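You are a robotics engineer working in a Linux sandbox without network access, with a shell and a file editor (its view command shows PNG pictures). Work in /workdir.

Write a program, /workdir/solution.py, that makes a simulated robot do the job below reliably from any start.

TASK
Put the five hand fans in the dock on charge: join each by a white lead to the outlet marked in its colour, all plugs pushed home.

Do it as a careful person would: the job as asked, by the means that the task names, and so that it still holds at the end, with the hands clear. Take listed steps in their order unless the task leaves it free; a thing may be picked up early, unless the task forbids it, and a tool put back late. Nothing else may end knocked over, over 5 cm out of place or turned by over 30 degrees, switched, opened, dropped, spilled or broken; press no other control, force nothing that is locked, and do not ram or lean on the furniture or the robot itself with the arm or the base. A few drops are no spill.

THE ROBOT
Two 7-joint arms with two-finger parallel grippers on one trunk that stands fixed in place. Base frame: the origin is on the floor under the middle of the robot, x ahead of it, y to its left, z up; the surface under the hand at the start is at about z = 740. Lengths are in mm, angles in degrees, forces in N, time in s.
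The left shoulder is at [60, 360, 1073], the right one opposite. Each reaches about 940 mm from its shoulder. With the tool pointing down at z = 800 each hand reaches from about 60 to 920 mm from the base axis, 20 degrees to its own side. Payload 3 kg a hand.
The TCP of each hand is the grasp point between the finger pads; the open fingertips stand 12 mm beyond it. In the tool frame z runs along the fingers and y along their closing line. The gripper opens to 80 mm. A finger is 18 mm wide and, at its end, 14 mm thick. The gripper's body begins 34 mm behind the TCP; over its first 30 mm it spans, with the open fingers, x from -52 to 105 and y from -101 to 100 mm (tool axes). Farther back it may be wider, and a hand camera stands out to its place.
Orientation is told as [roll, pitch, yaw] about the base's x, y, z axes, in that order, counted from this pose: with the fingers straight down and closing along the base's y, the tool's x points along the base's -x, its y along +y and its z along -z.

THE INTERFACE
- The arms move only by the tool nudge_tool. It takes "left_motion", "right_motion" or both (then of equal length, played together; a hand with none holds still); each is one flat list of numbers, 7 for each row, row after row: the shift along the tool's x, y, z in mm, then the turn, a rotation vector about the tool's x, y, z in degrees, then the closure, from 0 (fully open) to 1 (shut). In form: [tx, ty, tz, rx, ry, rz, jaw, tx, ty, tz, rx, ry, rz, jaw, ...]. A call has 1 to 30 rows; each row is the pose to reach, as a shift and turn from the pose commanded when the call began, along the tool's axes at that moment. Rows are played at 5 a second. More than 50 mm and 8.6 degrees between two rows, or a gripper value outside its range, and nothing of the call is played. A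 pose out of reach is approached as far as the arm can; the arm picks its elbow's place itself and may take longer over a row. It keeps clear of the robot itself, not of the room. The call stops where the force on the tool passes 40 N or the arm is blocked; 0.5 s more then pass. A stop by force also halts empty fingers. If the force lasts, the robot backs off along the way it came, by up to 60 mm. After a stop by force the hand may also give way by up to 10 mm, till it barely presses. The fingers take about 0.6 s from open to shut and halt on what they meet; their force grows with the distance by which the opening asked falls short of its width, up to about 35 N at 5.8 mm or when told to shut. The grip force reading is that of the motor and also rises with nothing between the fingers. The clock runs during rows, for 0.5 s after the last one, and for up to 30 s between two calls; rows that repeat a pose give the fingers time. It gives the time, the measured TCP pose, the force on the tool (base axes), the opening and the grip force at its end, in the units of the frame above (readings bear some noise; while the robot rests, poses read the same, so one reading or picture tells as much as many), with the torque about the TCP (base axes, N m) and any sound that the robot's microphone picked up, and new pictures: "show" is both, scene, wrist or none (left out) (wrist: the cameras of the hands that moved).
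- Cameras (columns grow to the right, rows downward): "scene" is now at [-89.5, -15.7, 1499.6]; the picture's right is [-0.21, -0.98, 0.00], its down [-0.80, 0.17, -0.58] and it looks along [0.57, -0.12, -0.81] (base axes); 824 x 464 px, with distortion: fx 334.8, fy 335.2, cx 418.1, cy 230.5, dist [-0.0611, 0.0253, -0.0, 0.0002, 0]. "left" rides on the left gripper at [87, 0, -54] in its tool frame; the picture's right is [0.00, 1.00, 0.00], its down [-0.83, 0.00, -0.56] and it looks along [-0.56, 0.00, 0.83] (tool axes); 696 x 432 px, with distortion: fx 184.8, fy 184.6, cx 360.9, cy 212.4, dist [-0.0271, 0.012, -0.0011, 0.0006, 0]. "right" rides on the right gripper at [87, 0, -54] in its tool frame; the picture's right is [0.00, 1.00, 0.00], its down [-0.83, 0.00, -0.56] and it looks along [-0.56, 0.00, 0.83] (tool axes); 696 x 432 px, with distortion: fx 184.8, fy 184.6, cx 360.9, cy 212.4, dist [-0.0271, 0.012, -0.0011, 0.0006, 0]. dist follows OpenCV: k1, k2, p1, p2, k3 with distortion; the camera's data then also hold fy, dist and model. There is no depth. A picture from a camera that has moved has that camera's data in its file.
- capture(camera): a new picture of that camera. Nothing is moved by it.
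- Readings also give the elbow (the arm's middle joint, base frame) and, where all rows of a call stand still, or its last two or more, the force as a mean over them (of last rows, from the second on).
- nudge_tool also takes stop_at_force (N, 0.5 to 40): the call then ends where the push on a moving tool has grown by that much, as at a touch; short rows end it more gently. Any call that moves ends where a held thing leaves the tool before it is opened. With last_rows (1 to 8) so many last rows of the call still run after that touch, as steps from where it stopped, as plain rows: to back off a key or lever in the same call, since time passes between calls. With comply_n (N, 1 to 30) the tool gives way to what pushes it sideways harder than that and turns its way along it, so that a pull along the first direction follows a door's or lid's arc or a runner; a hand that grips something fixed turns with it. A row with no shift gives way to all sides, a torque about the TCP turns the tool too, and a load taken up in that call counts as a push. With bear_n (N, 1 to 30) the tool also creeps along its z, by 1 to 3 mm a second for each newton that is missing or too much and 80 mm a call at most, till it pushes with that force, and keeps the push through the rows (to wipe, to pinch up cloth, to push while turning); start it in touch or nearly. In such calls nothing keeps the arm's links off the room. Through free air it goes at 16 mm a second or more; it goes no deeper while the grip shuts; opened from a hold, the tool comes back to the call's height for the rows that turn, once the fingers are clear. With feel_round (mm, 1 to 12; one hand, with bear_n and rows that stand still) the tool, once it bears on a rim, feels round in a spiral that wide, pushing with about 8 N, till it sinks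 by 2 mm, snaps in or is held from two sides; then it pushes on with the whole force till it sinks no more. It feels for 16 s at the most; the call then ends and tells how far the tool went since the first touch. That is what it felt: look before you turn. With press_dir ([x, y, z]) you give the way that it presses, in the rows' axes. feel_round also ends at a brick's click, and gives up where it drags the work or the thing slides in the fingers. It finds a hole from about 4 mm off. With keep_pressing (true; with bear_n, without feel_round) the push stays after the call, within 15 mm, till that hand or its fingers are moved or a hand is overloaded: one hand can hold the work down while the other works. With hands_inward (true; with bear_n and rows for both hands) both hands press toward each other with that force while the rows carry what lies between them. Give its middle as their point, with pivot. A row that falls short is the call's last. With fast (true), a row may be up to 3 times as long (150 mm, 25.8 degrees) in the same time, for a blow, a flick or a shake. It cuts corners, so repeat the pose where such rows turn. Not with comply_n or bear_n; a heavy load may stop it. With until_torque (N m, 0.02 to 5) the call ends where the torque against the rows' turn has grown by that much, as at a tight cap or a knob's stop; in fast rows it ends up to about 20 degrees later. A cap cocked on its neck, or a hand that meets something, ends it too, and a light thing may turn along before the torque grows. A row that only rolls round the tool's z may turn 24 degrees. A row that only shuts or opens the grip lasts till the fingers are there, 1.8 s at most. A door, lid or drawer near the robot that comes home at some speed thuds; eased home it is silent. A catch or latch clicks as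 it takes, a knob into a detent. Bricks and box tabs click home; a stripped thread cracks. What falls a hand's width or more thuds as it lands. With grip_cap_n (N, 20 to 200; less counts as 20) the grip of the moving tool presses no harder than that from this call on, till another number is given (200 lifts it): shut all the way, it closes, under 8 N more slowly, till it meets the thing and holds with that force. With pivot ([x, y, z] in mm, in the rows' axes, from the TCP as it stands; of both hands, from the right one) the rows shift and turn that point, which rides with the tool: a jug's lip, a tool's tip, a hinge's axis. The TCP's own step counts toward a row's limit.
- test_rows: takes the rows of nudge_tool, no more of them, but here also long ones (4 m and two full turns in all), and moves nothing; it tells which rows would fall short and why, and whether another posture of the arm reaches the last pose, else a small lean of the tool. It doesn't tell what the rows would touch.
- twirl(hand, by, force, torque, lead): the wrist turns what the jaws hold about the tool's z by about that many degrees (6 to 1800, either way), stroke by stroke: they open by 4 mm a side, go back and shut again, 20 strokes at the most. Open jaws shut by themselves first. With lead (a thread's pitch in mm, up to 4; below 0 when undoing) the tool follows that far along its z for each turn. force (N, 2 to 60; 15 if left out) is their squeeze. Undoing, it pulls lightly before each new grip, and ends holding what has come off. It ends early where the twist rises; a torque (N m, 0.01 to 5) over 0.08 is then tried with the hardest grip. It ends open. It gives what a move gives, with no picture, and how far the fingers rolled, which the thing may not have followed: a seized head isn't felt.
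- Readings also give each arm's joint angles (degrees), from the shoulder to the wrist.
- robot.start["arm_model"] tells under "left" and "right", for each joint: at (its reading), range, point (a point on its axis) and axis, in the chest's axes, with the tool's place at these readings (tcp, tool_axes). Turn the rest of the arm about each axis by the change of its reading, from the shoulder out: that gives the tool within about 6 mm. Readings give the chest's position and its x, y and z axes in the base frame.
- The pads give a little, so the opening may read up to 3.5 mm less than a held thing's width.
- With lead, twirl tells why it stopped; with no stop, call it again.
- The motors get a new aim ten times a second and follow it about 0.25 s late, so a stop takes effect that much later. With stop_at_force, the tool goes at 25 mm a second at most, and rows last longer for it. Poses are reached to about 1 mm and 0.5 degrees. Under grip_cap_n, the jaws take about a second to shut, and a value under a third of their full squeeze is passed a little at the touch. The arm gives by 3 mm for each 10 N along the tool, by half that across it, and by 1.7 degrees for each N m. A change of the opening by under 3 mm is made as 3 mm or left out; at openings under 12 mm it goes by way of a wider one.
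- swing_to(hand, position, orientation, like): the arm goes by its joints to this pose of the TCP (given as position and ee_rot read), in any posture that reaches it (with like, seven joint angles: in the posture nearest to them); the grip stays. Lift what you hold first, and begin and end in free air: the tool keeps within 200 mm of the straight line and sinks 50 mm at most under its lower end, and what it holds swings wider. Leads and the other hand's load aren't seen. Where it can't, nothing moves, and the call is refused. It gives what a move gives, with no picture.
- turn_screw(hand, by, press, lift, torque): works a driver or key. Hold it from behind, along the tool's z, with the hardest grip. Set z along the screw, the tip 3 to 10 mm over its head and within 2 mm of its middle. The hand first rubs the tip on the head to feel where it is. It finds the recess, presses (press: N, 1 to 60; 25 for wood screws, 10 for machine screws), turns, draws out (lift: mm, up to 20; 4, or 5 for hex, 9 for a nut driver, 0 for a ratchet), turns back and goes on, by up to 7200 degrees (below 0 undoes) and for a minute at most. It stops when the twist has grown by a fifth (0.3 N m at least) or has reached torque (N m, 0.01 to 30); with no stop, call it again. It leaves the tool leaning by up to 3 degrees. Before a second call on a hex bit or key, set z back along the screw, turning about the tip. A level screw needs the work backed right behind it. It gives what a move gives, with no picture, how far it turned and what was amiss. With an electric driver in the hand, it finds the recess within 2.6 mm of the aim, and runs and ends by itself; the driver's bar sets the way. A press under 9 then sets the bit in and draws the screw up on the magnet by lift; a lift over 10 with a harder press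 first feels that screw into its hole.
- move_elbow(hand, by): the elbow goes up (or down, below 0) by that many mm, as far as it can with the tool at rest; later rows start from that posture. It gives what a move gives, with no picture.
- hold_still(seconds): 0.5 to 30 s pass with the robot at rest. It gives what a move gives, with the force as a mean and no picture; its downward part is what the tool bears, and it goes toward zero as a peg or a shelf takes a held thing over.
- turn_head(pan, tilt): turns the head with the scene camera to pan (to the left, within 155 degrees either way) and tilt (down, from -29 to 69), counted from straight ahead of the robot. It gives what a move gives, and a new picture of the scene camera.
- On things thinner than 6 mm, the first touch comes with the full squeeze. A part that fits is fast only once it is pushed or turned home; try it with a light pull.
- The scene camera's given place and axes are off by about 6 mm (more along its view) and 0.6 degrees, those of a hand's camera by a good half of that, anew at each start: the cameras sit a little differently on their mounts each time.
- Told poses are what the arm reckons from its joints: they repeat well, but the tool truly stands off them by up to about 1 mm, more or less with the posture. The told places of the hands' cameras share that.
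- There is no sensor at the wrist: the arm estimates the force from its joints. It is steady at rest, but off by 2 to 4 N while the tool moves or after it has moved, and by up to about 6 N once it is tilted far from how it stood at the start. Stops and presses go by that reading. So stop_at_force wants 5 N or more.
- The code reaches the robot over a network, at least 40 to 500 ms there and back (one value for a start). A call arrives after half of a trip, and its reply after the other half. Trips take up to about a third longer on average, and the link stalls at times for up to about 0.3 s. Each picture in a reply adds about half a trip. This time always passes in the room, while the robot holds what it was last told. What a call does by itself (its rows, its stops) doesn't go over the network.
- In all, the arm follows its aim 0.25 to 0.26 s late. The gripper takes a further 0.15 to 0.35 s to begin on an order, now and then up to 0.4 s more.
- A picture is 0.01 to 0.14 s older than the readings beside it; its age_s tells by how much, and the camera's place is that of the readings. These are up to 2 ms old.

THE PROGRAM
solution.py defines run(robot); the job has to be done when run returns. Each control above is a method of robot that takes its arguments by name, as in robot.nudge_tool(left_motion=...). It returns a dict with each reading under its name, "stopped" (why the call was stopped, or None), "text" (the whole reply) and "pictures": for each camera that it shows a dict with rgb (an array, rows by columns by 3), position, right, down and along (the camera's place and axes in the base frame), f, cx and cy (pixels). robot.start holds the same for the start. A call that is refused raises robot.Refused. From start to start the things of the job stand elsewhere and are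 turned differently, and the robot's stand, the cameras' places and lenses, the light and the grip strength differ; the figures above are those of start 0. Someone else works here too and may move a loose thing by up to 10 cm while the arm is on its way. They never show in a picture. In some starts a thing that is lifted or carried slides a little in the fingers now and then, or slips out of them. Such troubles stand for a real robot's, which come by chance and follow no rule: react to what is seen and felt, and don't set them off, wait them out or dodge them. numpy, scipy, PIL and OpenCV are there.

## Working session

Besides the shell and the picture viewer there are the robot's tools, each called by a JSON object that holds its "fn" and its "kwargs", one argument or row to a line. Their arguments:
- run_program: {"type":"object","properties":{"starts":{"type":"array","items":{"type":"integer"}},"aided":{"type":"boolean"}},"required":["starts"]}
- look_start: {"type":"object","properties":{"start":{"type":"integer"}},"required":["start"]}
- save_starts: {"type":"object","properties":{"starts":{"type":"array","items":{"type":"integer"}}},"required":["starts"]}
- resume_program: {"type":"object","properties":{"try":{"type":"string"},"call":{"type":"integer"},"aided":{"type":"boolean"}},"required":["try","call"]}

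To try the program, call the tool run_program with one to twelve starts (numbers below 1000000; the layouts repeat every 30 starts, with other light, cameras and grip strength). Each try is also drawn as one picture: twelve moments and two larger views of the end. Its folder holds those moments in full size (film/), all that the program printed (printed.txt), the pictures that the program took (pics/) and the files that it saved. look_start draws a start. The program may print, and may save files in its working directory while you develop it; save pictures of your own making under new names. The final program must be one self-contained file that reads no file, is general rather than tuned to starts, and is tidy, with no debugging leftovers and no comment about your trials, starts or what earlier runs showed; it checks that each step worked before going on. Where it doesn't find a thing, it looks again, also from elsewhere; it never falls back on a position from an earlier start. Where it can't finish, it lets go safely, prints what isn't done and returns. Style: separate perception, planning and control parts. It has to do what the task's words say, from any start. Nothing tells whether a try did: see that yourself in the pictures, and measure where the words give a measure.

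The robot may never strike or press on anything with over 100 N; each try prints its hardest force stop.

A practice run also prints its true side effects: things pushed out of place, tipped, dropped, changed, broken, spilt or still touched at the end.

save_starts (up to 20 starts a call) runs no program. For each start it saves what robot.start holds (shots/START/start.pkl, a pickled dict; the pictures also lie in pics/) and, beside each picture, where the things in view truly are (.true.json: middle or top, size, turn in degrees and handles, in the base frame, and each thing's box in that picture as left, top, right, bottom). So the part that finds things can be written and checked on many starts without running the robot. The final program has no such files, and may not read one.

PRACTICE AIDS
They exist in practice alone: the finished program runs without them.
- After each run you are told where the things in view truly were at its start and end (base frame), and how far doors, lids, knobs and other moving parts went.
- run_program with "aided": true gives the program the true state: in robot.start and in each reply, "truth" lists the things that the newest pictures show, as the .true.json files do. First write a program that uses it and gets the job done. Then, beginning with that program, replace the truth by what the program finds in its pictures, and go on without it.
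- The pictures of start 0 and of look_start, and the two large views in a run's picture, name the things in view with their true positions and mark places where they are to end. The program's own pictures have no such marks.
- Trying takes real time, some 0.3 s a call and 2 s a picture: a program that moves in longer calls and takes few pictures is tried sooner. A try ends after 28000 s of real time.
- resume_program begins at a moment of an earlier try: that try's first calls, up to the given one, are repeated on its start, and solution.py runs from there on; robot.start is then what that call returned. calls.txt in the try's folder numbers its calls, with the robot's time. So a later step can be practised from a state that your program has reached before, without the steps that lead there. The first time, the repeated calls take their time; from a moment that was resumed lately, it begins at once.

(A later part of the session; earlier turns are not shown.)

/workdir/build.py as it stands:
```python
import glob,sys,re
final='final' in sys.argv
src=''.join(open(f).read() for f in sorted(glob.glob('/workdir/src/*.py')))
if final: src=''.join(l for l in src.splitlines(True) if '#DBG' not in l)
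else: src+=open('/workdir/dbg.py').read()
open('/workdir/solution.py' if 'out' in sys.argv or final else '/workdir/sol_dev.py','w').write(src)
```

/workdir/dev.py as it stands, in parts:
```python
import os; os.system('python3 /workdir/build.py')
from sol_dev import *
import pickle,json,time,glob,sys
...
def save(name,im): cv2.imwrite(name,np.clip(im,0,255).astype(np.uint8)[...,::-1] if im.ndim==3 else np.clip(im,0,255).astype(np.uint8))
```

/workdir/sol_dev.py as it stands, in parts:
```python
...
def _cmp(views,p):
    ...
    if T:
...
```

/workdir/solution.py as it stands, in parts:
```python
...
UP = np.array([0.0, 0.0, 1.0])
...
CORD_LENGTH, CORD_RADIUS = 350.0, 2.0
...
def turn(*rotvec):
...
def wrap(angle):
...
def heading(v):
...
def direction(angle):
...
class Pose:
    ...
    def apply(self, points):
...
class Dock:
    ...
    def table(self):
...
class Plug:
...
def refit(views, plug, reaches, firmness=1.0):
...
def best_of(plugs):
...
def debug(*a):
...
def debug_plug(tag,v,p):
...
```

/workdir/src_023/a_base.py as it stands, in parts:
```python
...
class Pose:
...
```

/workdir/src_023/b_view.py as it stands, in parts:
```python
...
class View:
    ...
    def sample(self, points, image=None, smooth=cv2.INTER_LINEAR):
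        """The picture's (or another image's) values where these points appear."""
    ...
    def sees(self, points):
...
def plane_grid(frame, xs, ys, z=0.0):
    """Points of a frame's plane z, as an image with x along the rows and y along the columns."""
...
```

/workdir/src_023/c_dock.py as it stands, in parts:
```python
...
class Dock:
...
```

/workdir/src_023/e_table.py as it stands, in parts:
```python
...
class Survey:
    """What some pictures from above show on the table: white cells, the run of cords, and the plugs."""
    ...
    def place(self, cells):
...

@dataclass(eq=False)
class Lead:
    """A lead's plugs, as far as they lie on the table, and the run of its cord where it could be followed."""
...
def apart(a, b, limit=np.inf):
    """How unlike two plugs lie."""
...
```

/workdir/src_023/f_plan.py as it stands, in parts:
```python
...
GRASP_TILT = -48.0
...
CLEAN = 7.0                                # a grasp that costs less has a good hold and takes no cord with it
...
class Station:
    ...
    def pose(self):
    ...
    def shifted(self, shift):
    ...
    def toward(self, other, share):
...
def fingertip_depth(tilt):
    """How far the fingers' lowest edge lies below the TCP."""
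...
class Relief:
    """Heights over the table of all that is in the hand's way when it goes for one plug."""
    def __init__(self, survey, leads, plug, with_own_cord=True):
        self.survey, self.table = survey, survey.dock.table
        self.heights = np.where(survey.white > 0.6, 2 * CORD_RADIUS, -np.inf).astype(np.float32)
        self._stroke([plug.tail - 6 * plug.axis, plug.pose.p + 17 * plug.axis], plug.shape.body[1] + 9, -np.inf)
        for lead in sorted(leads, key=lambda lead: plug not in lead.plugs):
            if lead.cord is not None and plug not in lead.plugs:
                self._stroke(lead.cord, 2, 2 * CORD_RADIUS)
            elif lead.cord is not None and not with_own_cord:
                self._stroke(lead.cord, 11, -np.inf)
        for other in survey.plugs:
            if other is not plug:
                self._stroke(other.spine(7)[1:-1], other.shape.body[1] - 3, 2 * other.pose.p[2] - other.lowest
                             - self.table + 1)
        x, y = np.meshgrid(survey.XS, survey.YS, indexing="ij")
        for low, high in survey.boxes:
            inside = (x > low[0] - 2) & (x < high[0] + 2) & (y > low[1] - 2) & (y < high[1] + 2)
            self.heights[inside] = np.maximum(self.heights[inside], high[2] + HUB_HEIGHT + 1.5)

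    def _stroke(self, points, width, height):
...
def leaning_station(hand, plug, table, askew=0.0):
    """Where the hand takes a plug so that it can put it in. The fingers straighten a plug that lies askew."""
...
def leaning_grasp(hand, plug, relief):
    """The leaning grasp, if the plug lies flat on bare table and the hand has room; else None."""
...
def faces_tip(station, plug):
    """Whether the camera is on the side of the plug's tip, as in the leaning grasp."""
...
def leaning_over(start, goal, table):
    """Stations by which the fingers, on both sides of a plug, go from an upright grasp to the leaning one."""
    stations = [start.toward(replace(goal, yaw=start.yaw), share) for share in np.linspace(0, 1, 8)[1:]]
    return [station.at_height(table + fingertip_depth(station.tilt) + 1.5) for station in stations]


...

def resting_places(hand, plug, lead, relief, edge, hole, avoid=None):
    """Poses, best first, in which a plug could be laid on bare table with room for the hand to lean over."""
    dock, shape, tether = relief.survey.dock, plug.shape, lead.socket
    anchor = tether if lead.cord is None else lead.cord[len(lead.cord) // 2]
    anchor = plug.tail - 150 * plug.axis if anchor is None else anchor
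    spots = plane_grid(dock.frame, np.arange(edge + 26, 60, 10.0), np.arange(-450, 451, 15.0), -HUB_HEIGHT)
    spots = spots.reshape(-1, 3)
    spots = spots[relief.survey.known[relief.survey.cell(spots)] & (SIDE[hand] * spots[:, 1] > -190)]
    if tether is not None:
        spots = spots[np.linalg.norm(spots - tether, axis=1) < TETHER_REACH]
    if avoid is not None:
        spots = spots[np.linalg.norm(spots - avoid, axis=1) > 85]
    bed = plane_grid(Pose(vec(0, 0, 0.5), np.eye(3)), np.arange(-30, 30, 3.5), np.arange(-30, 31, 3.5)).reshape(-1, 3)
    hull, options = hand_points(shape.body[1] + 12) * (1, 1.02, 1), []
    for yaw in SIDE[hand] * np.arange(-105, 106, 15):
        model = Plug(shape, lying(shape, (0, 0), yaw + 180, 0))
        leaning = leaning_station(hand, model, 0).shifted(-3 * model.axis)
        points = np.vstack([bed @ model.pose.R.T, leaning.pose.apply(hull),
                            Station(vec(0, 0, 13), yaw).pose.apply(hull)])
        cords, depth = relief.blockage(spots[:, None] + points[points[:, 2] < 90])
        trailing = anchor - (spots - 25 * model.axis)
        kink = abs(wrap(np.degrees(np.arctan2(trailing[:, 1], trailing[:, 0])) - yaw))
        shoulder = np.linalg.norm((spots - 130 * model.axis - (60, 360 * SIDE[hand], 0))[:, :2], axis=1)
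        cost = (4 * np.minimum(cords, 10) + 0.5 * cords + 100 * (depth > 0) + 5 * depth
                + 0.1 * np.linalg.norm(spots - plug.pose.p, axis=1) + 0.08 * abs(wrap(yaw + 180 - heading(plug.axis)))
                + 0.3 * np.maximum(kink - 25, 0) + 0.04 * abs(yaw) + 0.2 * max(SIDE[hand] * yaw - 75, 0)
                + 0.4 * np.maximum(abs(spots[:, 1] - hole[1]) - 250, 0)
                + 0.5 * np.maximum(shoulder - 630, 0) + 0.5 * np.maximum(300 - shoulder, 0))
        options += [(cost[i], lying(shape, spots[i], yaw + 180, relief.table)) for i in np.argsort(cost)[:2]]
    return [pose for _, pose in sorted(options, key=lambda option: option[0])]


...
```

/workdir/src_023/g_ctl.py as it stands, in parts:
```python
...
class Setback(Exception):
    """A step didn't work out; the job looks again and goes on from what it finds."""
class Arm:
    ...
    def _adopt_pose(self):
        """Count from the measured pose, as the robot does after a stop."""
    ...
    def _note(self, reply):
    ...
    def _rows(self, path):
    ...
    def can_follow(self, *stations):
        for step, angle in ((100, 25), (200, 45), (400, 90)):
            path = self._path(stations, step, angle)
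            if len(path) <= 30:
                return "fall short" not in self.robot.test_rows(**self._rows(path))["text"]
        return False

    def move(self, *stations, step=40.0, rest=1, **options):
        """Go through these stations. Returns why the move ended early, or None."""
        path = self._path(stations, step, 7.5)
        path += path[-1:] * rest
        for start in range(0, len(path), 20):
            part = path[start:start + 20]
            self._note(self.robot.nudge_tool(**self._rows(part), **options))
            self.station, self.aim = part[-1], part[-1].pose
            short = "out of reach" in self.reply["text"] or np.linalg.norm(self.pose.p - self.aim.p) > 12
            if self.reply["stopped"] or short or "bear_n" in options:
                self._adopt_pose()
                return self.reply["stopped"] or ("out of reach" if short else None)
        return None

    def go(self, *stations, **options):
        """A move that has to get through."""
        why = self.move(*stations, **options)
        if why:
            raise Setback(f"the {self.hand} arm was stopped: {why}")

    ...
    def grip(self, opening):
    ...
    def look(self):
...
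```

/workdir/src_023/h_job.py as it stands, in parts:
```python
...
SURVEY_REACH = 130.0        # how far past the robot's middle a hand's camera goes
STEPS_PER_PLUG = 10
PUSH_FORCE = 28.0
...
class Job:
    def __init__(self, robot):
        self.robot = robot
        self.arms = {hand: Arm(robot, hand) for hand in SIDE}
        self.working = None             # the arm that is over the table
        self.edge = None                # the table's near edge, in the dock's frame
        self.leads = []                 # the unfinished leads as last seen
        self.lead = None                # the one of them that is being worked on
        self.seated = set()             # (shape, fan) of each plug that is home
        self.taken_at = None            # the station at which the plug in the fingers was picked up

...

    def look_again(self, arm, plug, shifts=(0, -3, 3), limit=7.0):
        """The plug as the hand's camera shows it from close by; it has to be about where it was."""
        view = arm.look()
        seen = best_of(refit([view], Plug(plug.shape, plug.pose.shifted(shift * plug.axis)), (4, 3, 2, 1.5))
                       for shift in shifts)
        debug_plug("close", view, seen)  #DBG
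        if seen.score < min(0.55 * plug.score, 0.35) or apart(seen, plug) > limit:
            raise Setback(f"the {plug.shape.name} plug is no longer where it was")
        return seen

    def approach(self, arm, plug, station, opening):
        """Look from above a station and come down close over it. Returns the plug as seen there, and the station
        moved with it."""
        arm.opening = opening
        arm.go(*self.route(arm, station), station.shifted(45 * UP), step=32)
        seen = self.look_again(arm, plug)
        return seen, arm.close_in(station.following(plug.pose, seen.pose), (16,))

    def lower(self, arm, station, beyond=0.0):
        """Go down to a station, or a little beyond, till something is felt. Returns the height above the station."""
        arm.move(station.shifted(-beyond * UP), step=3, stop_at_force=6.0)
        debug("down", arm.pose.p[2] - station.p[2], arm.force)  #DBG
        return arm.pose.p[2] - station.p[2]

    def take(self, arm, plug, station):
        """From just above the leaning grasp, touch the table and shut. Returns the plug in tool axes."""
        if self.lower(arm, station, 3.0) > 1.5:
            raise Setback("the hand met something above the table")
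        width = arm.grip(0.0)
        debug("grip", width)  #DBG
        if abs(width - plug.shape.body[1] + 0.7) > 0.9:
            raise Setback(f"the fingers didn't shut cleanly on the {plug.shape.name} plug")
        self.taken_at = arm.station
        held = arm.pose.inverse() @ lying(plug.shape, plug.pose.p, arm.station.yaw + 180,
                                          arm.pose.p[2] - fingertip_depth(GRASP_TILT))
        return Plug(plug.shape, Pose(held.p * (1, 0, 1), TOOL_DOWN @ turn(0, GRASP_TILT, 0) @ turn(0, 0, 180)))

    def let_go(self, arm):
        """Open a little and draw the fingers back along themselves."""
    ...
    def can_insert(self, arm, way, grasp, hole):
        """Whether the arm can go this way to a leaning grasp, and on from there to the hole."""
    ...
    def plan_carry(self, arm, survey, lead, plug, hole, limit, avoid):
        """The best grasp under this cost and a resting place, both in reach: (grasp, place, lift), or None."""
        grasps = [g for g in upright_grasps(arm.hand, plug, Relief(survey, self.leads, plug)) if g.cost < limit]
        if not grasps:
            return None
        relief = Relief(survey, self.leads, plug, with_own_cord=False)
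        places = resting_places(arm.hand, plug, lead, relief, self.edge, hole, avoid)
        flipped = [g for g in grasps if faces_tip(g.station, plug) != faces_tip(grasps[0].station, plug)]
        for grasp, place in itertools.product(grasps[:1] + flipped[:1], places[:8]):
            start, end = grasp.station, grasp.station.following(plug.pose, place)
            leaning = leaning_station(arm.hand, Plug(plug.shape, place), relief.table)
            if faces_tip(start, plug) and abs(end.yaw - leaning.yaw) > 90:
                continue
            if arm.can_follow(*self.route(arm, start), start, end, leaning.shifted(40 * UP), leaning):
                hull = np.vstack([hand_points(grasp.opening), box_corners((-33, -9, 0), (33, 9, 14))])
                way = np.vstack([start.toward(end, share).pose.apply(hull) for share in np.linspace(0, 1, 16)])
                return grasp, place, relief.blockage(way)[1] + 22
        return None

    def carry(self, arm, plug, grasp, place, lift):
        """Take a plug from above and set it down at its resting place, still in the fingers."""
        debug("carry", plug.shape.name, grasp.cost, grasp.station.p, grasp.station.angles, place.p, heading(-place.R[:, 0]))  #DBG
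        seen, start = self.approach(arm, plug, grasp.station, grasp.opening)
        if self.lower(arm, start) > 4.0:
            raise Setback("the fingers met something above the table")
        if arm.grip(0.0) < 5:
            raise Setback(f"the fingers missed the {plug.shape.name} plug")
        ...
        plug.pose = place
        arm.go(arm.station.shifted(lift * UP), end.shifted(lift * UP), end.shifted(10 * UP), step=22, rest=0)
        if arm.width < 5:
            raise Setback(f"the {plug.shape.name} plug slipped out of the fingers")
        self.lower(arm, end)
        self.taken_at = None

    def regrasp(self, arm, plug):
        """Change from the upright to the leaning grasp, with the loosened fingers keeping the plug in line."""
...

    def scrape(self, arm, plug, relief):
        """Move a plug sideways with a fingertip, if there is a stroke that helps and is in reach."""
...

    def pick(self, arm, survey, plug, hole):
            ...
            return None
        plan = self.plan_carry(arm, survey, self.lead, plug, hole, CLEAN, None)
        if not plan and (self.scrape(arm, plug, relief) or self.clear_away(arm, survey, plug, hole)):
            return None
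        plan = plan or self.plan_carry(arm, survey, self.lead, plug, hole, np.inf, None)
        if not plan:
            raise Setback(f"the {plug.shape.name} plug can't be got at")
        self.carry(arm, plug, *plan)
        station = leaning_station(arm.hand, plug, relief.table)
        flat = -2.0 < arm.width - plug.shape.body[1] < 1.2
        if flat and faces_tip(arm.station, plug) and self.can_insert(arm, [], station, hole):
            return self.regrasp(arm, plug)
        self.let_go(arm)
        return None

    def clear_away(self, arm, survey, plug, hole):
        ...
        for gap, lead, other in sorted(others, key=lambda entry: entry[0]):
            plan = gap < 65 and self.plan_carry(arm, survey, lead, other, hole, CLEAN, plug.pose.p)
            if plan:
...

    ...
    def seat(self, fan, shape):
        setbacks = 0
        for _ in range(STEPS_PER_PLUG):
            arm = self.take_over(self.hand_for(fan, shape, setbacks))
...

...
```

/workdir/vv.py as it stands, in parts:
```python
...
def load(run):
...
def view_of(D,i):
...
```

```bash
cd /workdir && cat vv.py && python3 vv.py 023_start1 3 2 260,120,460,330 54 61 99 106 114 && cp v/m.png v/m1.png && python3 vv.py 023_start3 3 2 260,120,460,330 30 38 && grep -c . runs/023_start1/log.txt; grep -E "close|carry|grip|down" runs/023_start1/log.txt | cut -c1-130 | head -70
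```

```text
# vv.py run cols scale crop ids... : montage of logged views
from dev import *
def load(run):
    return pickle.load(open(glob.glob(f'runs/{run}*/dbg.pkl')[0],'rb'))
def view_of(D,i):
    e=D['views'][i]; p=dict(e['pic']); p['rgb']=cv2.imdecode(p['rgb'],1); v=View(p,e['mount'],Pose(*e['tool']),e['opening']); v.no=i; v.truth=e['truth']; return v
def survey_of(D,k):
    e=D['surveys'][k]; d=e['dock']; return Survey([view_of(D,i) for i in e['views']],Dock(Pose(d[0],d[1]),d[2],d[3],d[4]))
if __name__=='__main__':
    D=load(sys.argv[1]); cols=int(sys.argv[2]); sc=float(sys.argv[3]); crop=sys.argv[4]; ims=[]
    for i in map(int,sys.argv[5:]):
        v=view_of(D,i); x0,y0,x1,y1=(0,0,696,390) if crop=='-' else map(int,crop.split(','))
        im=cv2.resize(v.rgb[y0:y1,x0:x1],None,fx=sc,fy=sc,interpolation=cv2.INTER_CUBIC if sc>1 else cv2.INTER_AREA).clip(0,255).astype(np.uint8)
        for tag,no,name,p,R,s in D['plugs']:
            if no==i:
                sh=LARGE if name=='large' else SMALL; P,_,_=silhouette(v,sh,Pose(p,R))
                for q in v.project(Pose(p,R).apply(P)): cv2.circle(im,np.rint((q-[x0,y0]+.5)*sc-.5).astype(int).tolist(),int(sc>2),(255,0,0),-1)
        cv2.putText(im,str(i),(3,16),0,.6,(255,0,0),2); ims.append(im)
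    ims+=[ims[0]*0]*(-len(ims)%cols); save('v/m.png',np.vstack([np.hstack(ims[i:i+cols]) for i in range(0,len(ims),cols)]))
253
[86] carry small 0.0 [450.3 112.7 753.5] [-71.1   0.    0. ] [428.8 185.2 744.1] -75.0
[96] close 23 s[449. 114. 745.] h109 r0 p-0 s0.89 e[-1.4 -0.1 -0.6] tilt90
[100] down -0.8 [-0.5  0.2  2.3]
[101] grip 12.2
[105] down -0.1 [ 1.5 -1.7  1.4]
[109] close 24 s[428. 182. 744.] h105 r0 p0 s0.85 e[ 0.   0.5 -0.1] tilt90
[111] down -0.62 [-0.4  0.7  2.2]
[113] grip 12.2
[144] carry large 0.0 [434.1 106.1 755.1] [-42.4   0.    0. ] [388.7 125.3 744.8] -45.0
[153] close 32 l[433. 107. 748.] h137 r6 p-13 s0.82 e[-0.9  1.  -0.5] tilt76
[157] down 0.05 [ 0.8 -0.3  0.3]
[159] grip 16.1
[162] down 2.3 [ 0.  -0.9  1.7]
[166] close 33 l[393. 121. 745.] h140 r0 p0 s0.78 e[-0.5 -0.1 -0.8] tilt90
[168] down -0.92 [-1.6 -0.3  3. ]
[170] grip 16.4
[209] carry large 0.0 [488.9 164.9 753.8] [87.9  0.   0. ] [447.8 123.5 745.1] 75.0
[218] close 41 l[488. 165. 746.] h-92 r0 p0 s0.73 e[-1.7  0.6 -1.6] tilt90
[222] down 0.65 [-0.5  0.5  0.4]
[224] grip 16.1
[227] down 0.96 [0.3 0.9 1.2]
[252] close 47 s[526. 165. 745.] h-93 r0 p-0 s0.67 e[-0.2  1.2 -0.9] tilt90
[256] down -0.31 [ 0.2  1.  -0.1]
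[270] carry small 0.0 [513.5 155.8 753.8] [85.7  0.   0. ] [487.6 213.6 744.4] 90.0
[282] close 53 s[513. 156. 745.] h-94 r0 p-0 s0.86 e[-2.  -0.4 -0.8] tilt90
[285] down -0.35 [0.5 0.3 0.2]
[287] grip 12.0
[290] down -0.34 [0.1 0.7 0. ]
[294] close 54 s[489. 204. 744.] h-85 r0 p0 s0.02 FALSE
[310] carry small 0.0 [498.8 184.8 753.8] [91.8  0.   0. ] [407.6 198.4 744.4] 75.0
[322] close 60 s[498. 185. 745.] h-88 r0 p-0 s0.88 e[-2.2 -0.2 -0.8] tilt90
[326] down 0.35 [0.4 1.1 0.6]
[327] grip 12.0
[332] down 0.88 [-0.8  1.5  0.2]
[336] close 61 s[404. 191. 744.] h-121 r0 p-0 s0.90 e[ 0.1 -1.2  0.6] tilt83
[338] down 2.34 [-1.3 -0.7  3. ]
[355] carry small 0.0 [403.  188.5 753.8] [60.5  0.   0. ] [397.6 198.4 744.4] 60.0
[367] close 68 s[404. 190. 745.] h-121 r0 p-0 s0.81 e[ 0.4 -1.   0.1] tilt83
[371] down -0.35 [ 0.   0.6 -1.3]
[373] grip 12.2
[375] down -0.11 [1.2 1.2 0.2]
[380] close 69 s[397. 196. 744.] h-126 r0 p-0 s0.84 e[ 0.1 -1.7  2.6] tilt78
[382] down 0.04 [-0.1 -0.6  2. ]
[383] grip 12.2
[419] carry large 0.0 [471.4 147.6 753.8] [3.4 0.  0. ] [407.7 153.4 745.1] -0.0
[429] close 77 l[470. 148. 746.] h-176 r0 p0 s0.78 e[-0.6 -1.  -0.6] tilt90
[432] down -0.05 [ 0.9  1.9 -0.2]
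[434] grip 16.1
[438] down 0.62 [0.6 0.7 0.5]
[441] close 78 l[409. 153. 745.] h-177 r0 p0 s0.68 e[ 0.4 -0.9 -1.1] tilt90
[443] down -0.16 [ 1.  -2.3  4.5]
[444] grip 16.4
[482] carry large 0.0 [ 488.2 -197.8  753.5] [-89.3   0.    0. ] [ 438.  -174.8  744.8] -60.0
[493] close 86 l[ 488. -197.  745.] h90 r0 p-0 s0.74 e[-1.9  0.1 -1.3] tilt90
[496] down 0.4 [ 1.  -1.8 -0.1]
[498] grip 16.4
[502] down 1.07 [1.5 0.  1.6]
[527] close 92 s[ 526. -198.  745.] h93 r0 p-0 s0.68 e[ 0.1 -0.9 -0.5] tilt90
[530] down 2.81 [ 1.1 -3.   6.3]
[545] carry small 0.0 [ 517.3 -195.9  753.5] [-84.8   0.    0. ] [ 497.9 -220.   744.1] -90.0
[556] close 98 s[ 517. -195.  745.] h95 r0 p-0 s0.88 e[-1.8  0.1 -0.5] tilt90
[560] down 0.4 [ 0.5 -0.4  0.4]
[562] grip 12.0
[565] down 0.77 [ 0.  -1.4  2.5]
[570] close 99 s[ 498. -213.  744.] h109 r0 p0 s0.26 e[ 6.2 -0.3 -0.1] tilt90
[585] carry small 0.0 [ 495.5 -206.3  753.5] [-70.2   0.    0. ] [ 487.8 -250.   744.1] -75.0
[595] close 105 s[ 495. -206.  745.] h110 r0 p-0 s0.89 e[-1.2 -0.4 -0.5] tilt90
[598] down -0.2 [2.  0.  1.3]
[600] grip 12.0
[603] down 0.37 [-0.1  0.5  1.2]
```

View /workdir/v/m1.png

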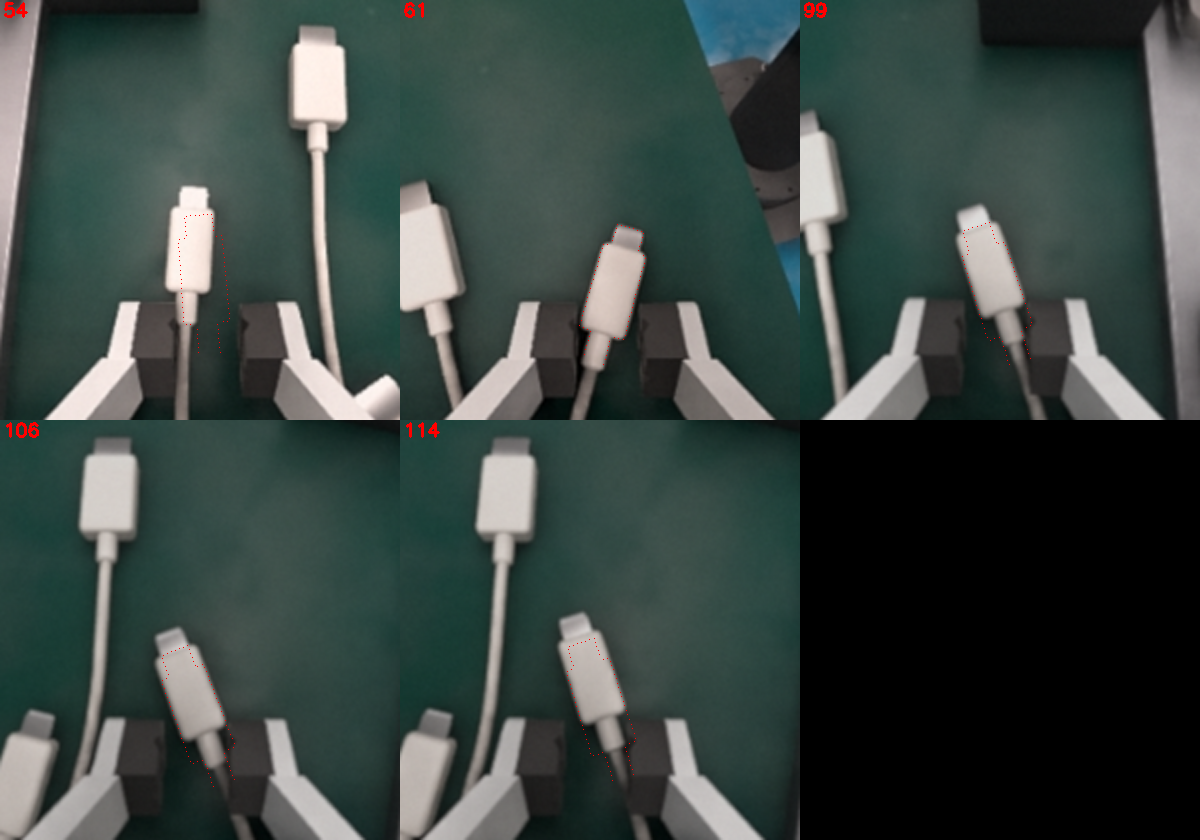

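```bash
cd /workdir && grep -B3 -A2 '   !' runs/023_start3/log.txt | grep -v leads | grep -B3 -A2 -v -E "heard|^--|^\[[0-9]+\] [a-z]" | cut -c1-200 | head -50; head -5 runs/023_start3/calls.txt | cut -c1-200; for s in 1 7 3; do grep -E "push|hole|sweep" runs/023_start$s/log.txt | cut -c1-90 | awk '{printf "%s | ", $0} /snap/{print ""}' | sed 's/  */ /g' | cut -c1-260; done
```

```text
[7] joints left [ -2. -25.  -8. 149.  -4.  56.  -7.]
[27] dock left [ -3.9   0.3 -12.9  -0.1  -0.1   0.1] [619.5  38.8 773.6] -0.08 [np.int64(1), np.int64(0), np.int64(2), np.int64(4), np.int64(3)]
[46] joints right [ -7. -24.  -3. 149.  -2.  56.  -9.]
[50]    ! right hand out of reach, approached as far as the arm can: row 14 (row 14: the arm is stretched; short by 37.0 mm and 2.0 degrees)
[63] dock right [ 0.3 -0.8 -3.3 -0.3 -0.1 -0.1] [620.2  40.3 773.8] -0.01 [np.int64(1), np.int64(0), np.int64(2), np.int64(4), np.int64(3)]
[77] survey 0 [5, 6, 7, 8, 14, 15, 16, 17] 10 plugs; 
[77] FAN 2 -168.0
[77] joints right [-1. 40. 11. 87. -2. 87. 10.]
[77] joints right [-1. 40. 11. 87. -2. 87. 10.]
[102]    ! right hand out of reach, approached as far as the arm can: row 2 (row 2: the arm is stretched; short by 10.0 mm and 0.0 degrees)
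[102] survey 1 [18, 19, 20, 21, 22] 10 plugs; 
--
[125] down 3.09 [-0.8  0.4  0.3]
[128] SETBACK the right arm was stopped: stopped in row 3 (right hand): the force on the tool changed by as much as was asked; the commanded pose now lies on the row's line, as far along as the tool g
[132] joints right [ 77.  38. -31. 118.  45.  32. 102.]
[136]    ! right hand out of reach, approached as far as the arm can: row 16 (row 16: the arm is stretched; short by 11.0 mm and 7.0 degrees)
[147] survey 2 [24, 25, 26, 27, 28] 10 plugs; 
--
[175] close 30 s[476.  59. 744.] h97 r0 p-0 s0.08 FALSE
[175] SETBACK the small plug is no longer where it was
[179] joints right [ 26.  33.  12. 124. 101.  32.  30.]
[183]    ! right hand out of reach, approached as far as the arm can: row 14 (row 14: the arm is stretched; short by 12.0 mm and 5.0 degrees)
[196] survey 3 [31, 32, 33, 34, 35, 36] 10 plugs; 
--
[228] close 38 s[478.  59. 744.] h100 r0 p0 s0.10 FALSE
[228] SETBACK the small plug is no longer where it was
[238] joints left [ -7. -24.  -3. 149.  -1.  56.  -9.]
[254]    ! left hand out of reach, approached as far as the arm can: row 4 (row 4: the arm is stretched; short by 26.0 mm and 0.0 degrees)
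[254] survey 4 [39, 40, 41, 42, 43, 44] 10 plugs; 
--
--
[306] push [ 0.7  0.3 -7.2] [-2.4  4.2 24.4] ['snap'] 12.1
[310] after 48
[310] joints left [ 57.  51. -35. 107. -17.  -4.  59.]
[314]    ! left hand out of reach, approached as far as the arm can: row 12 (row 12: the arm is stretched; short by 16.0 mm and 7.0 degrees)
[326] survey 5 [49, 50, 51, 52, 53] 9 plugs; l[525. 117. 746.] h144 r3 p-14 s0.77 e[-0.3 -0.7  2.1] tilt76
--
--
[373]    ! heard: snap
[373] push [-0.4  0.2 -9.4] [-2.2  3.5 23.5] ['snap'] 16.4
[377] after 57
[377] FAN 1 -168.0
[377] joints left [ 84.  54. -56. 127. -34. -16.  89.]
[381]    ! left hand out of reach, approached as far as the arm can: row 13 (row 13: the arm is stretched; short by 11.0 mm and 6.0 degrees)
[392] survey 6 [58, 59, 60, 61, 62] 8 plugs; 
[405] close 63 s[616. 239. 744.] h-74 r0 p0 s0.92 e[-1.6  1.6  0.2] tilt90
[410]    ! stopped in row 8 (left hand): the force on the tool passed its limit at 40 N (the readings are from after the stop); the commanded pose is now the mea
[410] down 0.11 [-0.3  0.9 -1.5]
[412] grip 12.4
--
1 2.1 s nudge_tool
2 3.2 s swing_to
3 5.8 s nudge_tool
4 7.1 s swing_to
5 8.5 s turn_head
[119] hole 0.5 | [129] push [ 0.1 0.4 -6.7] [-0.1 -1.1 1.7] ['snap'] 12.2 | 
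[177] hole 0.25 | [186] push [ 0.2 0.9 -8.1] [-0.7 -1.8 5.2] ['snap'] 16.4 | 
[389] hole -0.25 | [399] push [ 1. 0.4 -6.4] [-4.3 5.5 26.5] ['snap'] 12.2 | 
[451] hole 1.25 | [460] push [ 0.1 -0. -9.5] [-2.1 1.4 1.1] ['snap'] 16.4 | 
[709] hole 0.5 | [718] push [ 0.7 0.2 -8. ] [-2.9 6.9 20. ] ['snap'] 12.2 | 
[770] hole 0.25 | [780] push [ 0.5 -0.3 -8.2] [ 0.4 -1.8 3. ] ['snap'] 16.4 | 
[827] hole 0.5 | [837] push [ 0.3 0.3 -7.5] [-3. 0.5 2. ] ['snap'] 12.2 | 
[874] hole 1.0 | [883] push [-0.3 0.2 -9.4] [-0.6 2.7 -0.2] ['snap'] 16.4 | 
[927] hole 0.5 | [936] push [ 0.1 -0.5 -0.2] [-1.7 -2.6 4.3] [] 12.2 | [943] push [ 1. -0.5 -6.4] [-0.9 -1.4 4.1] ['snap'] 12.2 | 
[979] hole 0.25 | [988] push [ 0.5 0.3 -8.2] [ 0.9 -0.6 2.3] ['snap'] 16.4 | 
[243] hole 0.0 | [252] push [ 0.4 0.4 -6.6] [-2. 1.4 4.7] ['snap'] 12.2 | 
[299] hole 0.25 | [309] push [-0.2 -0.2 -9.2] [1.1 0.2 2.5] ['snap'] 16.3 | 
[405] hole 0.0 | [414] push [-0.6 -0.3 -6.8] [-0.7 0.4 4.4] ['snap'] 12.2 | 
[462] hole -0.25 | [471] push [-0.3 -0.7 -8.4] [ 2.4 -2.6 4.3] ['snap'] 16.3 | 
[621] hole 0.25 | [630] push [-0.5 0.5 -7.2] [-0.4 1.2 1.7] ['snap'] 12.2 | 
[680] hole 0.0 | [689] push [ 0.2 0.4 -8.4] [0.3 0.8 2.5] ['snap'] 16.6 | 
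[734] hole -0.25 | [744] push [ 0.1 -0.7 -6.7] [-0.9 0.8 7. ] ['snap'] 12.2 | 
[810] hole 0.0 | [819] push [-0. -0.4 -8.3] [-1.2 0.2 4.5] ['snap'] 16.6 | 
[864] hole 0.25 | [873] push [ 0.4 -0.1 -7.1] [1.5 1.4 3.5] ['snap'] 12.2 | 
[907] hole 0.5 | [917] push [-0.5 0.6 -8.9] [-0.4 1.2 0.3] ['snap'] 16.3 | 
[295] hole 0.0 | [306] push [ 0.7 0.3 -7.2] [-2.4 4.2 24.4] ['snap'] 12.1 | 
[362] hole 0.25 | [373] push [-0.4 0.2 -9.4] [-2.2 3.5 23.5] ['snap'] 16.4 | 
[420] hole 0.0 | [431] push [ 0.8 -0.6 -8. ] [-4.6 3.4 25.8] ['snap'] 12.1 | 
[520] hole 0.5 | [530] push [-0.6 0.1 -9.5] [-2.5 1.5 23.7] ['snap'] 16.4 | 
[599] hole -0.25 | [610] push [ 2. -0.2 -9.1] [-3.3 -7.4 16.4] ['snap'] 11.8 | 
[666] hole -0.25 | [677] push [ 0.1 -0.1 -9.3] [-2.3 -2.7 26.5] ['snap'] 16.4 | 
[731] hole -0.5 | [742] push [ 0.6 -0.1 -7.7] [-2.5 1.1 23.2] ['snap'] 12.1 | 
[798] hole 0.0 | [808] push [-0.5 -0.6 -8.8] [ 0.1 -0.3 -0.5] ['snap'] 16.4 | 
[864] hole 0.25 | [875] push [-0.1 -0.2 -7.3] [-4.4 -6.8 21.3] ['snap'] 12.1 | 
[917] hole -0.25 | [928] push [ 0.2 0.4 -9.4] [-2.9 -5.4 24.3] ['snap'] 16.4 | 
```

```bash
cd /workdir && cat t_sur.py | head -30; cat > d9.py <<'E'
# d9.py RUN k1 k2.. : rectified survey pictures side by side
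from vv import *
D=load(sys.argv[1]); ims=[]
y0,y1=(float(a) for a in sys.argv[2].split(','))
for k in map(int,sys.argv[3:]):
    e=D['surveys'][k]; d=e['dock']; dock=Dock(Pose(d[0],d[1]),d[2],d[3],d[4]); vs=[view_of(D,i) for i in e['views']]
    g=plane_grid(dock.frame,np.arange(170,-200,-1.),np.arange(y1,y0,-1.),-31); im=np.zeros(g.shape,np.float32); best=np.full(g.shape[:2],np.inf)
    for v in vs:
        r=v.camera.p-g; c=np.where(v.sees(g),(r**2).sum(2)/r[...,2],np.inf); b=c<best; best[b]=c[b]; im[b]=v.sample(g)[b]
    im=im.astype(np.uint8); cv2.putText(im,f"{k} t{e['t']:.0f}",(3,16),0,.6,(255,0,0),2); ims.append(im)
c=max(1,int(1300/(y1-y0))); c=min(c,len(ims)); ims+=[ims[0]*0]*(-len(ims)%c); save('v/m.png',np.vstack([np.hstack(ims[i:i+c]) for i in range(0,len(ims),c)]))
E
grep -E "carry|survey [0-5] " runs/023_start3/log.txt | head -9 | cut -c1-120; python3 d9.py 023_start3 -150,270 1 2 3 4 5 6
```

```text
from dev import *
CAL=pickle.load(open('cal16.pkl','rb'))
def show(S,runs=()):
    im=S.colour.copy(); im[...,2]=np.maximum(im[...,2],S.white*255*0); im=cv2.resize(im,None,fx=2,fy=2).clip(0,255).astype(np.uint8)
    px=lambda P:np.rint((S.dock.frame.local(P)[...,1::-1]-[S.YS[0],S.XS[0]])).astype(np.int32)
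    for r in runs: cv2.polylines(im,[px(r)],False,(255,0,255),1)
    for p in S.plugs:
        a,b=px(p.pose.p),px(p.pose.p+p.axis*p.shape.length/2); cv2.line(im,a.tolist(),b.tolist(),(255,0,0) if p.shape is LARGE else (0,0,255),2); cv2.putText(im,f'{p.score:.2f} r{p.roll:.0f}',(a+[-20,-12]).tolist(),0,.35,(255,255,0),1)
    return im
if __name__=='__main__':
  ims=[]
  for s in S16:
    L=load16(s); V=[mkview(e,CAL[s,e[1]][0]) for e in L if e[0] in('survey',)]+[mkview(L[i],CAL[s,L[i][1]][0]) for i in (2,)]
    t=time.time(); S=Survey(V,CAL[s,'left'][1]); t1=time.time()-t
    sm=[p for p in S.plugs if p.shape is SMALL]; la=[p for p in S.plugs if p.shape is LARGE]
    R=[S.trace(p,la) for p in sm]; M=np.array([[min(r[0],999) for r in rr] for rr in R]); a,b=linear_sum_assignment(M)
    print(s,len(sm),len(la),S.front_edge(),round(t1,1),round(time.time()-t,1),[(int(M[i,j]),int(np.delete(M[i],j).min()),int(np.linalg.norm(np.diff(R[i][j][1],axis=0),axis=1).sum()) if R[i][j][1] is not None else 0,int(np.linalg.norm(sm[i].pose.p-la[j].pose.p))) for i,j in zip(a,b)])
    ims.append(show(S,[R[i][j][1] for i,j in zip(a,b) if R[i][j][1] is not None])[20:340,100:1180])
  save('v/m.png',np.vstack([ims[i] for i in (2,3,5,7)]))
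[77] survey 0 [5, 6, 7, 8, 14, 15, 16, 17] 10 plugs; 
[102] survey 1 [18, 19, 20, 21, 22] 10 plugs; 
[102] carry small 0.0 [533.8 114.7 753. ] [-92.8   0.    0. ] [478.2  55.3 743.5] -90.0
[147] survey 2 [24, 25, 26, 27, 28] 10 plugs; 
[147] carry small 1.75 [474.5  74.4 753. ] [-57.6   0.    0. ] [478.2  55.3 743.5] -90.0
[196] survey 3 [31, 32, 33, 34, 35, 36] 10 plugs; 
[196] carry small 0.75 [475.7  68.7 753. ] [-59.5   0.    0. ] [478.2  55.3 743.5] -90.0
[254] survey 4 [39, 40, 41, 42, 43, 44] 10 plugs; 
[254] carry small 0.0 [474.6  69.2 752.8] [-62.9   0.    0. ] [487.7 174.  743.3] -45.0
```

View /workdir/v/m.png

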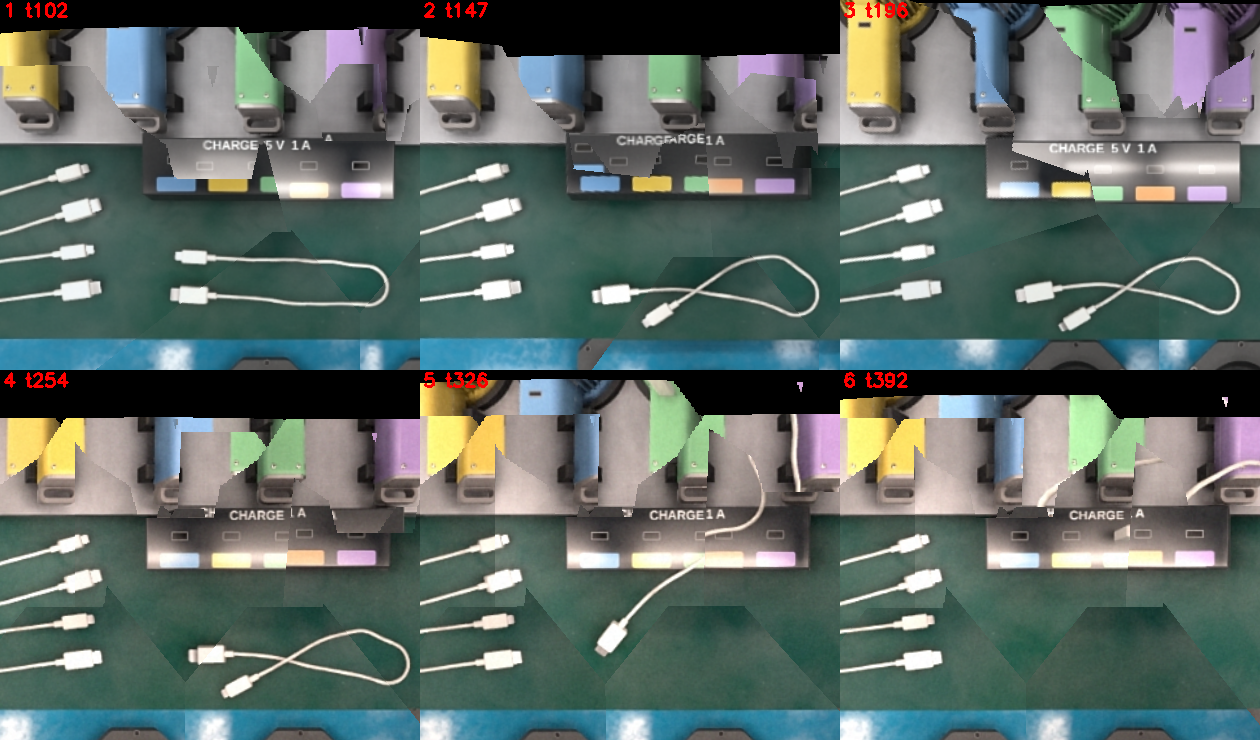

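```bash
cd /workdir && cat > d10.py <<'E'
from vv import *
for run,ids in (('023_start1',(54,61,99,106,114,24,33,69)),('023_start3',(30,38)),('023_start7',(42,))):
    D=load(run); d=D['surveys'][1]['dock']; dock=Dock(Pose(d[0],d[1]),d[2],d[3],d[4])
    for i in ids:
        v=view_of(D,i); t=time.time(); S=Survey([v],dock); print(run,i,round(time.time()-t,1),[_cmp([v],p) for p in S.plugs if np.linalg.norm(p.pose.p-v.tool.p)<45])
E
cat dev.py | head -12; python3 build.py; sed -i 's/^from sol_dev import \*/from sol_dev import *\nfrom sol_dev import _cmp/' dev.py; echo "__all__=[k for k in dir() if not k.startswith('__')]" >> dev.py; sed -i 's/^from vv import \*/from vv import *\nfrom sol_dev import _cmp/' d10.py; python3 d10.py
```

```text
import os; os.system('python3 /workdir/build.py')
from sol_dev import *
import pickle,json,time,glob,sys
np.set_printoptions(precision=2,suppress=True,linewidth=160)
def tool_of(st,h): return Pose(vec(*st[h+'_position']),Rotation.from_euler('xyz',st[h+'_ee_rot'],degrees=True).as_matrix()@TOOL_DOWN)
def mkview(e,mount=np.zeros(6)):
    tag,h,r,st=e
    if h=='scene': return View(r['pictures'][h])
    return View(r['pictures'][h],mount,tool_of(st,h),st[h+'_grip_width'])
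def load16(s): return pickle.load(open(f'runs/016_start{s}/log.pkl','rb'))
def trueC(tr):
    f=[x for x in tr if 'fan' in x['name']][0]; k={'yellow':220,'blue':110,'green':0,'purple':-110,'orange':-220}[f['name'].split()[0]]
023_start1 54 0.3 ['s[493. 195. 745.] h-93 r0 p-0 s0.84 e[-0.11 -0.26 -0.53] tilt90']
023_start1 61 0.4 ['s[404. 191. 745.] h-121 r0 p-0 s0.85 e[-0.11 -1.18  0.45] tilt83']
023_start1 99 0.3 ['s[ 496. -207.  745.] h110 r0 p-0 s0.86 e[ 0.3  -0.32 -0.54] tilt90']
023_start1 106 0.4 ['s[ 483. -239.  745.] h126 r0 p-0 s0.90 e[ 0.4  -0.39 -0.55] tilt90']
023_start1 114 0.4 ['s[ 483. -235.  745.] h123 r0 p-0 s0.90 e[ 0.41 -0.76 -0.55] tilt90']
023_start1 24 0.4 ['s[428. 182. 745.] h105 r0 p-0 s0.86 e[-0.08  0.44 -0.55] tilt90']
023_start1 33 0.7 ['l[392. 121. 745.] h140 r0 p0 s0.75 e[-0.7  -0.04 -1.28] tilt90']
023_start1 69 0.3 ['s[397. 196. 745.] h-126 r0 p-0 s0.82 e[-0.04 -1.65  2.44] tilt78']
023_start3 30 1.0 ['s[473.  71. 744.] h116 r0 p-0 s0.90 e[-0.87 -0.11  0.  ] tilt88']
023_start3 38 1.1 ['s[475.  69. 744.] h116 r0 p-0 s0.88 e[-0.32 -0.07  0.01] tilt88']
023_start7 42 0.8 ['s[378.  62. 744.] h129 r0 p-0 s0.88 e[-0.16 -0.24  0.2 ] tilt90']
```

```bash
cd /workdir && python3 - <<'E'
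import re
def sub(f,a,b,n=1):
    s=open(f).read(); assert s.count(a)>=1,(f,a); open(f,'w').write(s.replace(a,b) if n==0 else s.replace(a,b,n))
f='src/f_plan.py'
sub(f,'''            elif lead.cord is not None and not with_own_cord:
                self._stroke(lead.cord, 11, -np.inf)
''','''            elif lead.cord is not None and not with_own_cord:
                near, far = np.array_split(lead.cord if plug is lead.small else lead.cord[::-1], 2)
                self._stroke(near, 11, -np.inf)
                self._stroke(far, 4, 2 * CORD_RADIUS)
''')
sub(f,'''def resting_places(hand, plug, lead, relief, edge, hole, avoid=None):
    """Poses, best first, in which a plug could be laid on bare table with room for the hand to lean over."""''',
'''def resting_places(hand, plug, lead, relief, edge, hole, avoid):
    """Poses, best first, in which a plug could be laid on bare table with room for the hand to lean over.

    avoid lists (point, radius) of places to keep away from. A cord that is pushed back or kinked would spring."""''')
sub(f,'''    if avoid is not None:
        spots = spots[np.linalg.norm(spots - avoid, axis=1) > 85]
''','''    penalty = sum(25.0 * (np.linalg.norm(spots - point, axis=1) < radius) for point, radius in avoid)
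    if tether is None:
        penalty += 0.3 * np.maximum(np.linalg.norm(plug.pose.p - anchor) + 10 - np.linalg.norm(spots - anchor, axis=1), 0)
''')
sub(f,"cost = (4 * np.minimum(cords, 10)","cost = (penalty + 4 * np.minimum(cords, 10)")
f='src/g_ctl.py'
sub(f,'''            self._note(self.robot.nudge_tool(**self._rows(part), **options))
''','''            try:
                self._note(self.robot.nudge_tool(**self._rows(part), **options))
            except self.robot.Refused as refusal:
                self._adopt_pose()
                return str(refusal)
''')
sub(f,'''            if len(path) <= 30:
                return "fall short" not in self.robot.test_rows(**self._rows(path))["text"]
''','''            if len(path) <= 30:
                try:
                    return "fall short" not in self.robot.test_rows(**self._rows(path))["text"]
                except self.robot.Refused:
                    break
''')
sub(f,'''raise Setback(f"the {self.hand} arm was stopped: {why}")''','''debug("stopped", why[:90], self.force)  #DBG
            raise Setback(f"the {self.hand} arm didn't get through")''')
f='src/h_job.py'
sub(f,'''    def look_again(self, arm, plug, shifts=(0, -3, 3), limit=7.0):
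        """The plug as the hand's camera shows it from close by; it has to be about where it was."""
        view = arm.look()
        seen = best_of(refit([view], Plug(plug.shape, plug.pose.shifted(shift * plug.axis)), (4, 3, 2, 1.5))
                       for shift in shifts)
        debug_plug("close", view, seen)  #DBG
        if seen.score < min(0.55 * plug.score, 0.35) or apart(seen, plug) > limit:
''','''    def look_again(self, arm, plug, limit):
        """The plug as the hand's camera shows it from close by; it has to be within this limit of where it was."""
        view = arm.look()
        seen = plug_near(view, plug, arm.dock)
        debug_plug("close", view, seen)  #DBG
        if seen.score < min(0.55 * plug.score, 0.35) or apart(seen, plug) > limit:
''')
sub(f,"seen = self.look_again(arm, plug)\n","seen = self.look_again(arm, plug, 7.0)\n")
sub(f,'''        arm.move(station.shifted(-beyond * UP), step=3, stop_at_force=6.0)
''','''        for height, step in ((4.0, 4.0), (-beyond, 1.5)):
            if arm.station.p[2] > station.p[2] + height and arm.move(station.shifted(height * UP), step=step,
                                                                     rest=int(height <= 0), stop_at_force=6.0):
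                break
''')
sub(f,'''        if self.lower(arm, station, 3.0) > 1.5:
            raise Setback("the hand met something above the table")
''','''        gap = self.lower(arm, station, 2.5)
        gap = gap if gap < 1.5 else self.lower(arm, station, 2.5)
        if gap > 2.5:
            raise Setback("the hand met something above the table")
''')
sub(f,"arm.pose.p[2] - fingertip_depth(GRASP_TILT))\n        return Plug(","arm.pose.p[2] - fingertip_depth(GRASP_TILT) - max(gap - 0.7, 0))\n        return Plug(")
sub(f,'''        places = resting_places(arm.hand, plug, lead, relief, self.edge, hole, avoid)
''','''        places = resting_places(arm.hand, plug, lead, relief, self.edge, hole, self.tried_places + avoid)
''')
sub(f,'''                way = np.vstack([start.toward(end, share).pose.apply(hull) for share in np.linspace(0, 1, 16)])
''','''                behind = end.shifted(-RUN_IN * place.R[:, 0])
                way = np.vstack([a.toward(b, share).pose.apply(hull) for a, b in ((start, behind), (behind, end))
                                 for share in np.linspace(0, 1, 16)])
''')
sub(f,'''        arm.go(arm.station.shifted(lift * UP), end.shifted(lift * UP), end.shifted(10 * UP), step=22, rest=0)
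''','''        self.tried_places.append((place.p, 30.0))
        arm.go(arm.station.shifted(lift * UP), end.shifted(lift * UP - RUN_IN * plug.axis), end.shifted(lift * UP),
               end.shifted(10 * UP), step=22, rest=0)
''')
sub(f,'''        self.lower(arm, end)
        self.taken_at = None
''','''        gap = self.lower(arm, end)
        self.taken_at = None
        return gap < 2.2
''')
sub(f,'''"""Take a plug from above and set it down at its resting place, still in the fingers."""''','''"""Take a plug from above and set it down, still in the fingers. Returns whether it met nothing but table."""''')
s=open(f).read(); a=s.index("    def regrasp("); b=s.index("    def scrape(")
s=s[:a]+'''    def regrasp(self, arm, plug, relief):
        """Change from the upright to the leaning grasp, with the loosened fingers keeping the plug in line.

        The hand follows a plug that its cord pushes out of them."""
        station = leaning_station(arm.hand, plug, relief.table)
        arm.grip(plug.shape.body[1] + 4)
        arm.go(*leaning_over(arm.station, station, relief.table), stop_at_force=14.0)
        for _ in range(4):
            plug = self.look_again(arm, plug, 40.0)
            along, aside, _ = (leaning_station(arm.hand, plug, relief.table).p - station.p) @ turn(0, 0, station.yaw)
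            askew = abs(wrap(heading(-plug.axis) - station.yaw))
            if abs(along) < 6 and abs(aside) < (arm.opening - plug.shape.body[1]) / 2 + 1 and askew < 22:
                station = station.shifted(along * direction(station.yaw))
                if abs(along) > 2:
                    arm.go(station.shifted(2.5 * UP), step=3)
                return self.take(arm, plug, station)
            grasp = leaning_grasp(arm.hand, plug, relief)
            if not grasp or abs(grasp.station.yaw - station.yaw) > 45:
                break
            station = grasp.station
            arm.grip(max(grasp.opening, arm.opening))
            arm.go(station.shifted(2.5 * UP), step=5, stop_at_force=14.0)
        self.let_go(arm)
        return None

'''+s[b:]
open(f,'w').write(s)
sub(f,"self.lead, plug, hole, CLEAN, None)","self.lead, plug, hole, CLEAN, [])")
sub(f,"self.lead, plug, hole, np.inf, None)","self.lead, plug, hole, np.inf, [])")
sub(f,"other, hole, CLEAN, plug.pose.p)","other, hole, CLEAN, [(plug.pose.p, 85.0)] * 2)")
sub(f,'''        self.carry(arm, plug, *plan)
        station = leaning_station(arm.hand, plug, relief.table)
        flat = -2.0 < arm.width - plug.shape.body[1] < 1.2
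        if flat and faces_tip(arm.station, plug) and self.can_insert(arm, [], station, hole):
            return self.regrasp(arm, plug)
''','''        relief = Relief(survey, self.leads, plug, with_own_cord=False)
        flat = self.carry(arm, plug, *plan) and -2.0 < arm.width - plug.shape.body[1] < 1.2
        station = leaning_station(arm.hand, plug, relief.table)
        if flat and faces_tip(arm.station, plug) and self.can_insert(arm, [], station, hole):
            return self.regrasp(arm, plug, relief)
''')
sub(f,'''        self.taken_at = None            # the station''','''        self.tried_places = []          # (point, radius) where the plug in question has been laid down before
        self.taken_at = None            # the station''')
sub(f,"        setbacks = 0\n        for _ in","        setbacks, self.tried_places = 0, []\n        for _ in")
sub(f,"STEPS_PER_PLUG = 10","STEPS_PER_PLUG = 14\nRUN_IN = 22.0               # a plug is drawn forward by this much as it is laid down, which straightens its cord")
f='src/e_table.py'
sub(f,'''@dataclass(eq=False)
class Lead:''','''def plug_near(view, plug, dock):
    """A plug as one close picture shows it, at or near the place where it was seen before."""
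    seen = best_of(refit([view], Plug(plug.shape, plug.pose.shifted(shift * plug.axis)), (4, 3, 2, 1.5))
                   for shift in (0, -3, 3))
    if seen.score > 0.6:
        return seen
    return best_of([seen] + [other for other in Survey([view], dock).plugs
                             if other.shape is plug.shape and apart(other, plug) < 35])


@dataclass(eq=False)
class Lead:''')
sub('src/f_plan.py',"table + fingertip_depth(station.tilt) + 1.5)","table + fingertip_depth(station.tilt) + 2.0)")
E
python3 build.py out && python3 -m pyflakes solution.py 2>&1 | head
```

```text
python3.13: No module named pyflakes
```

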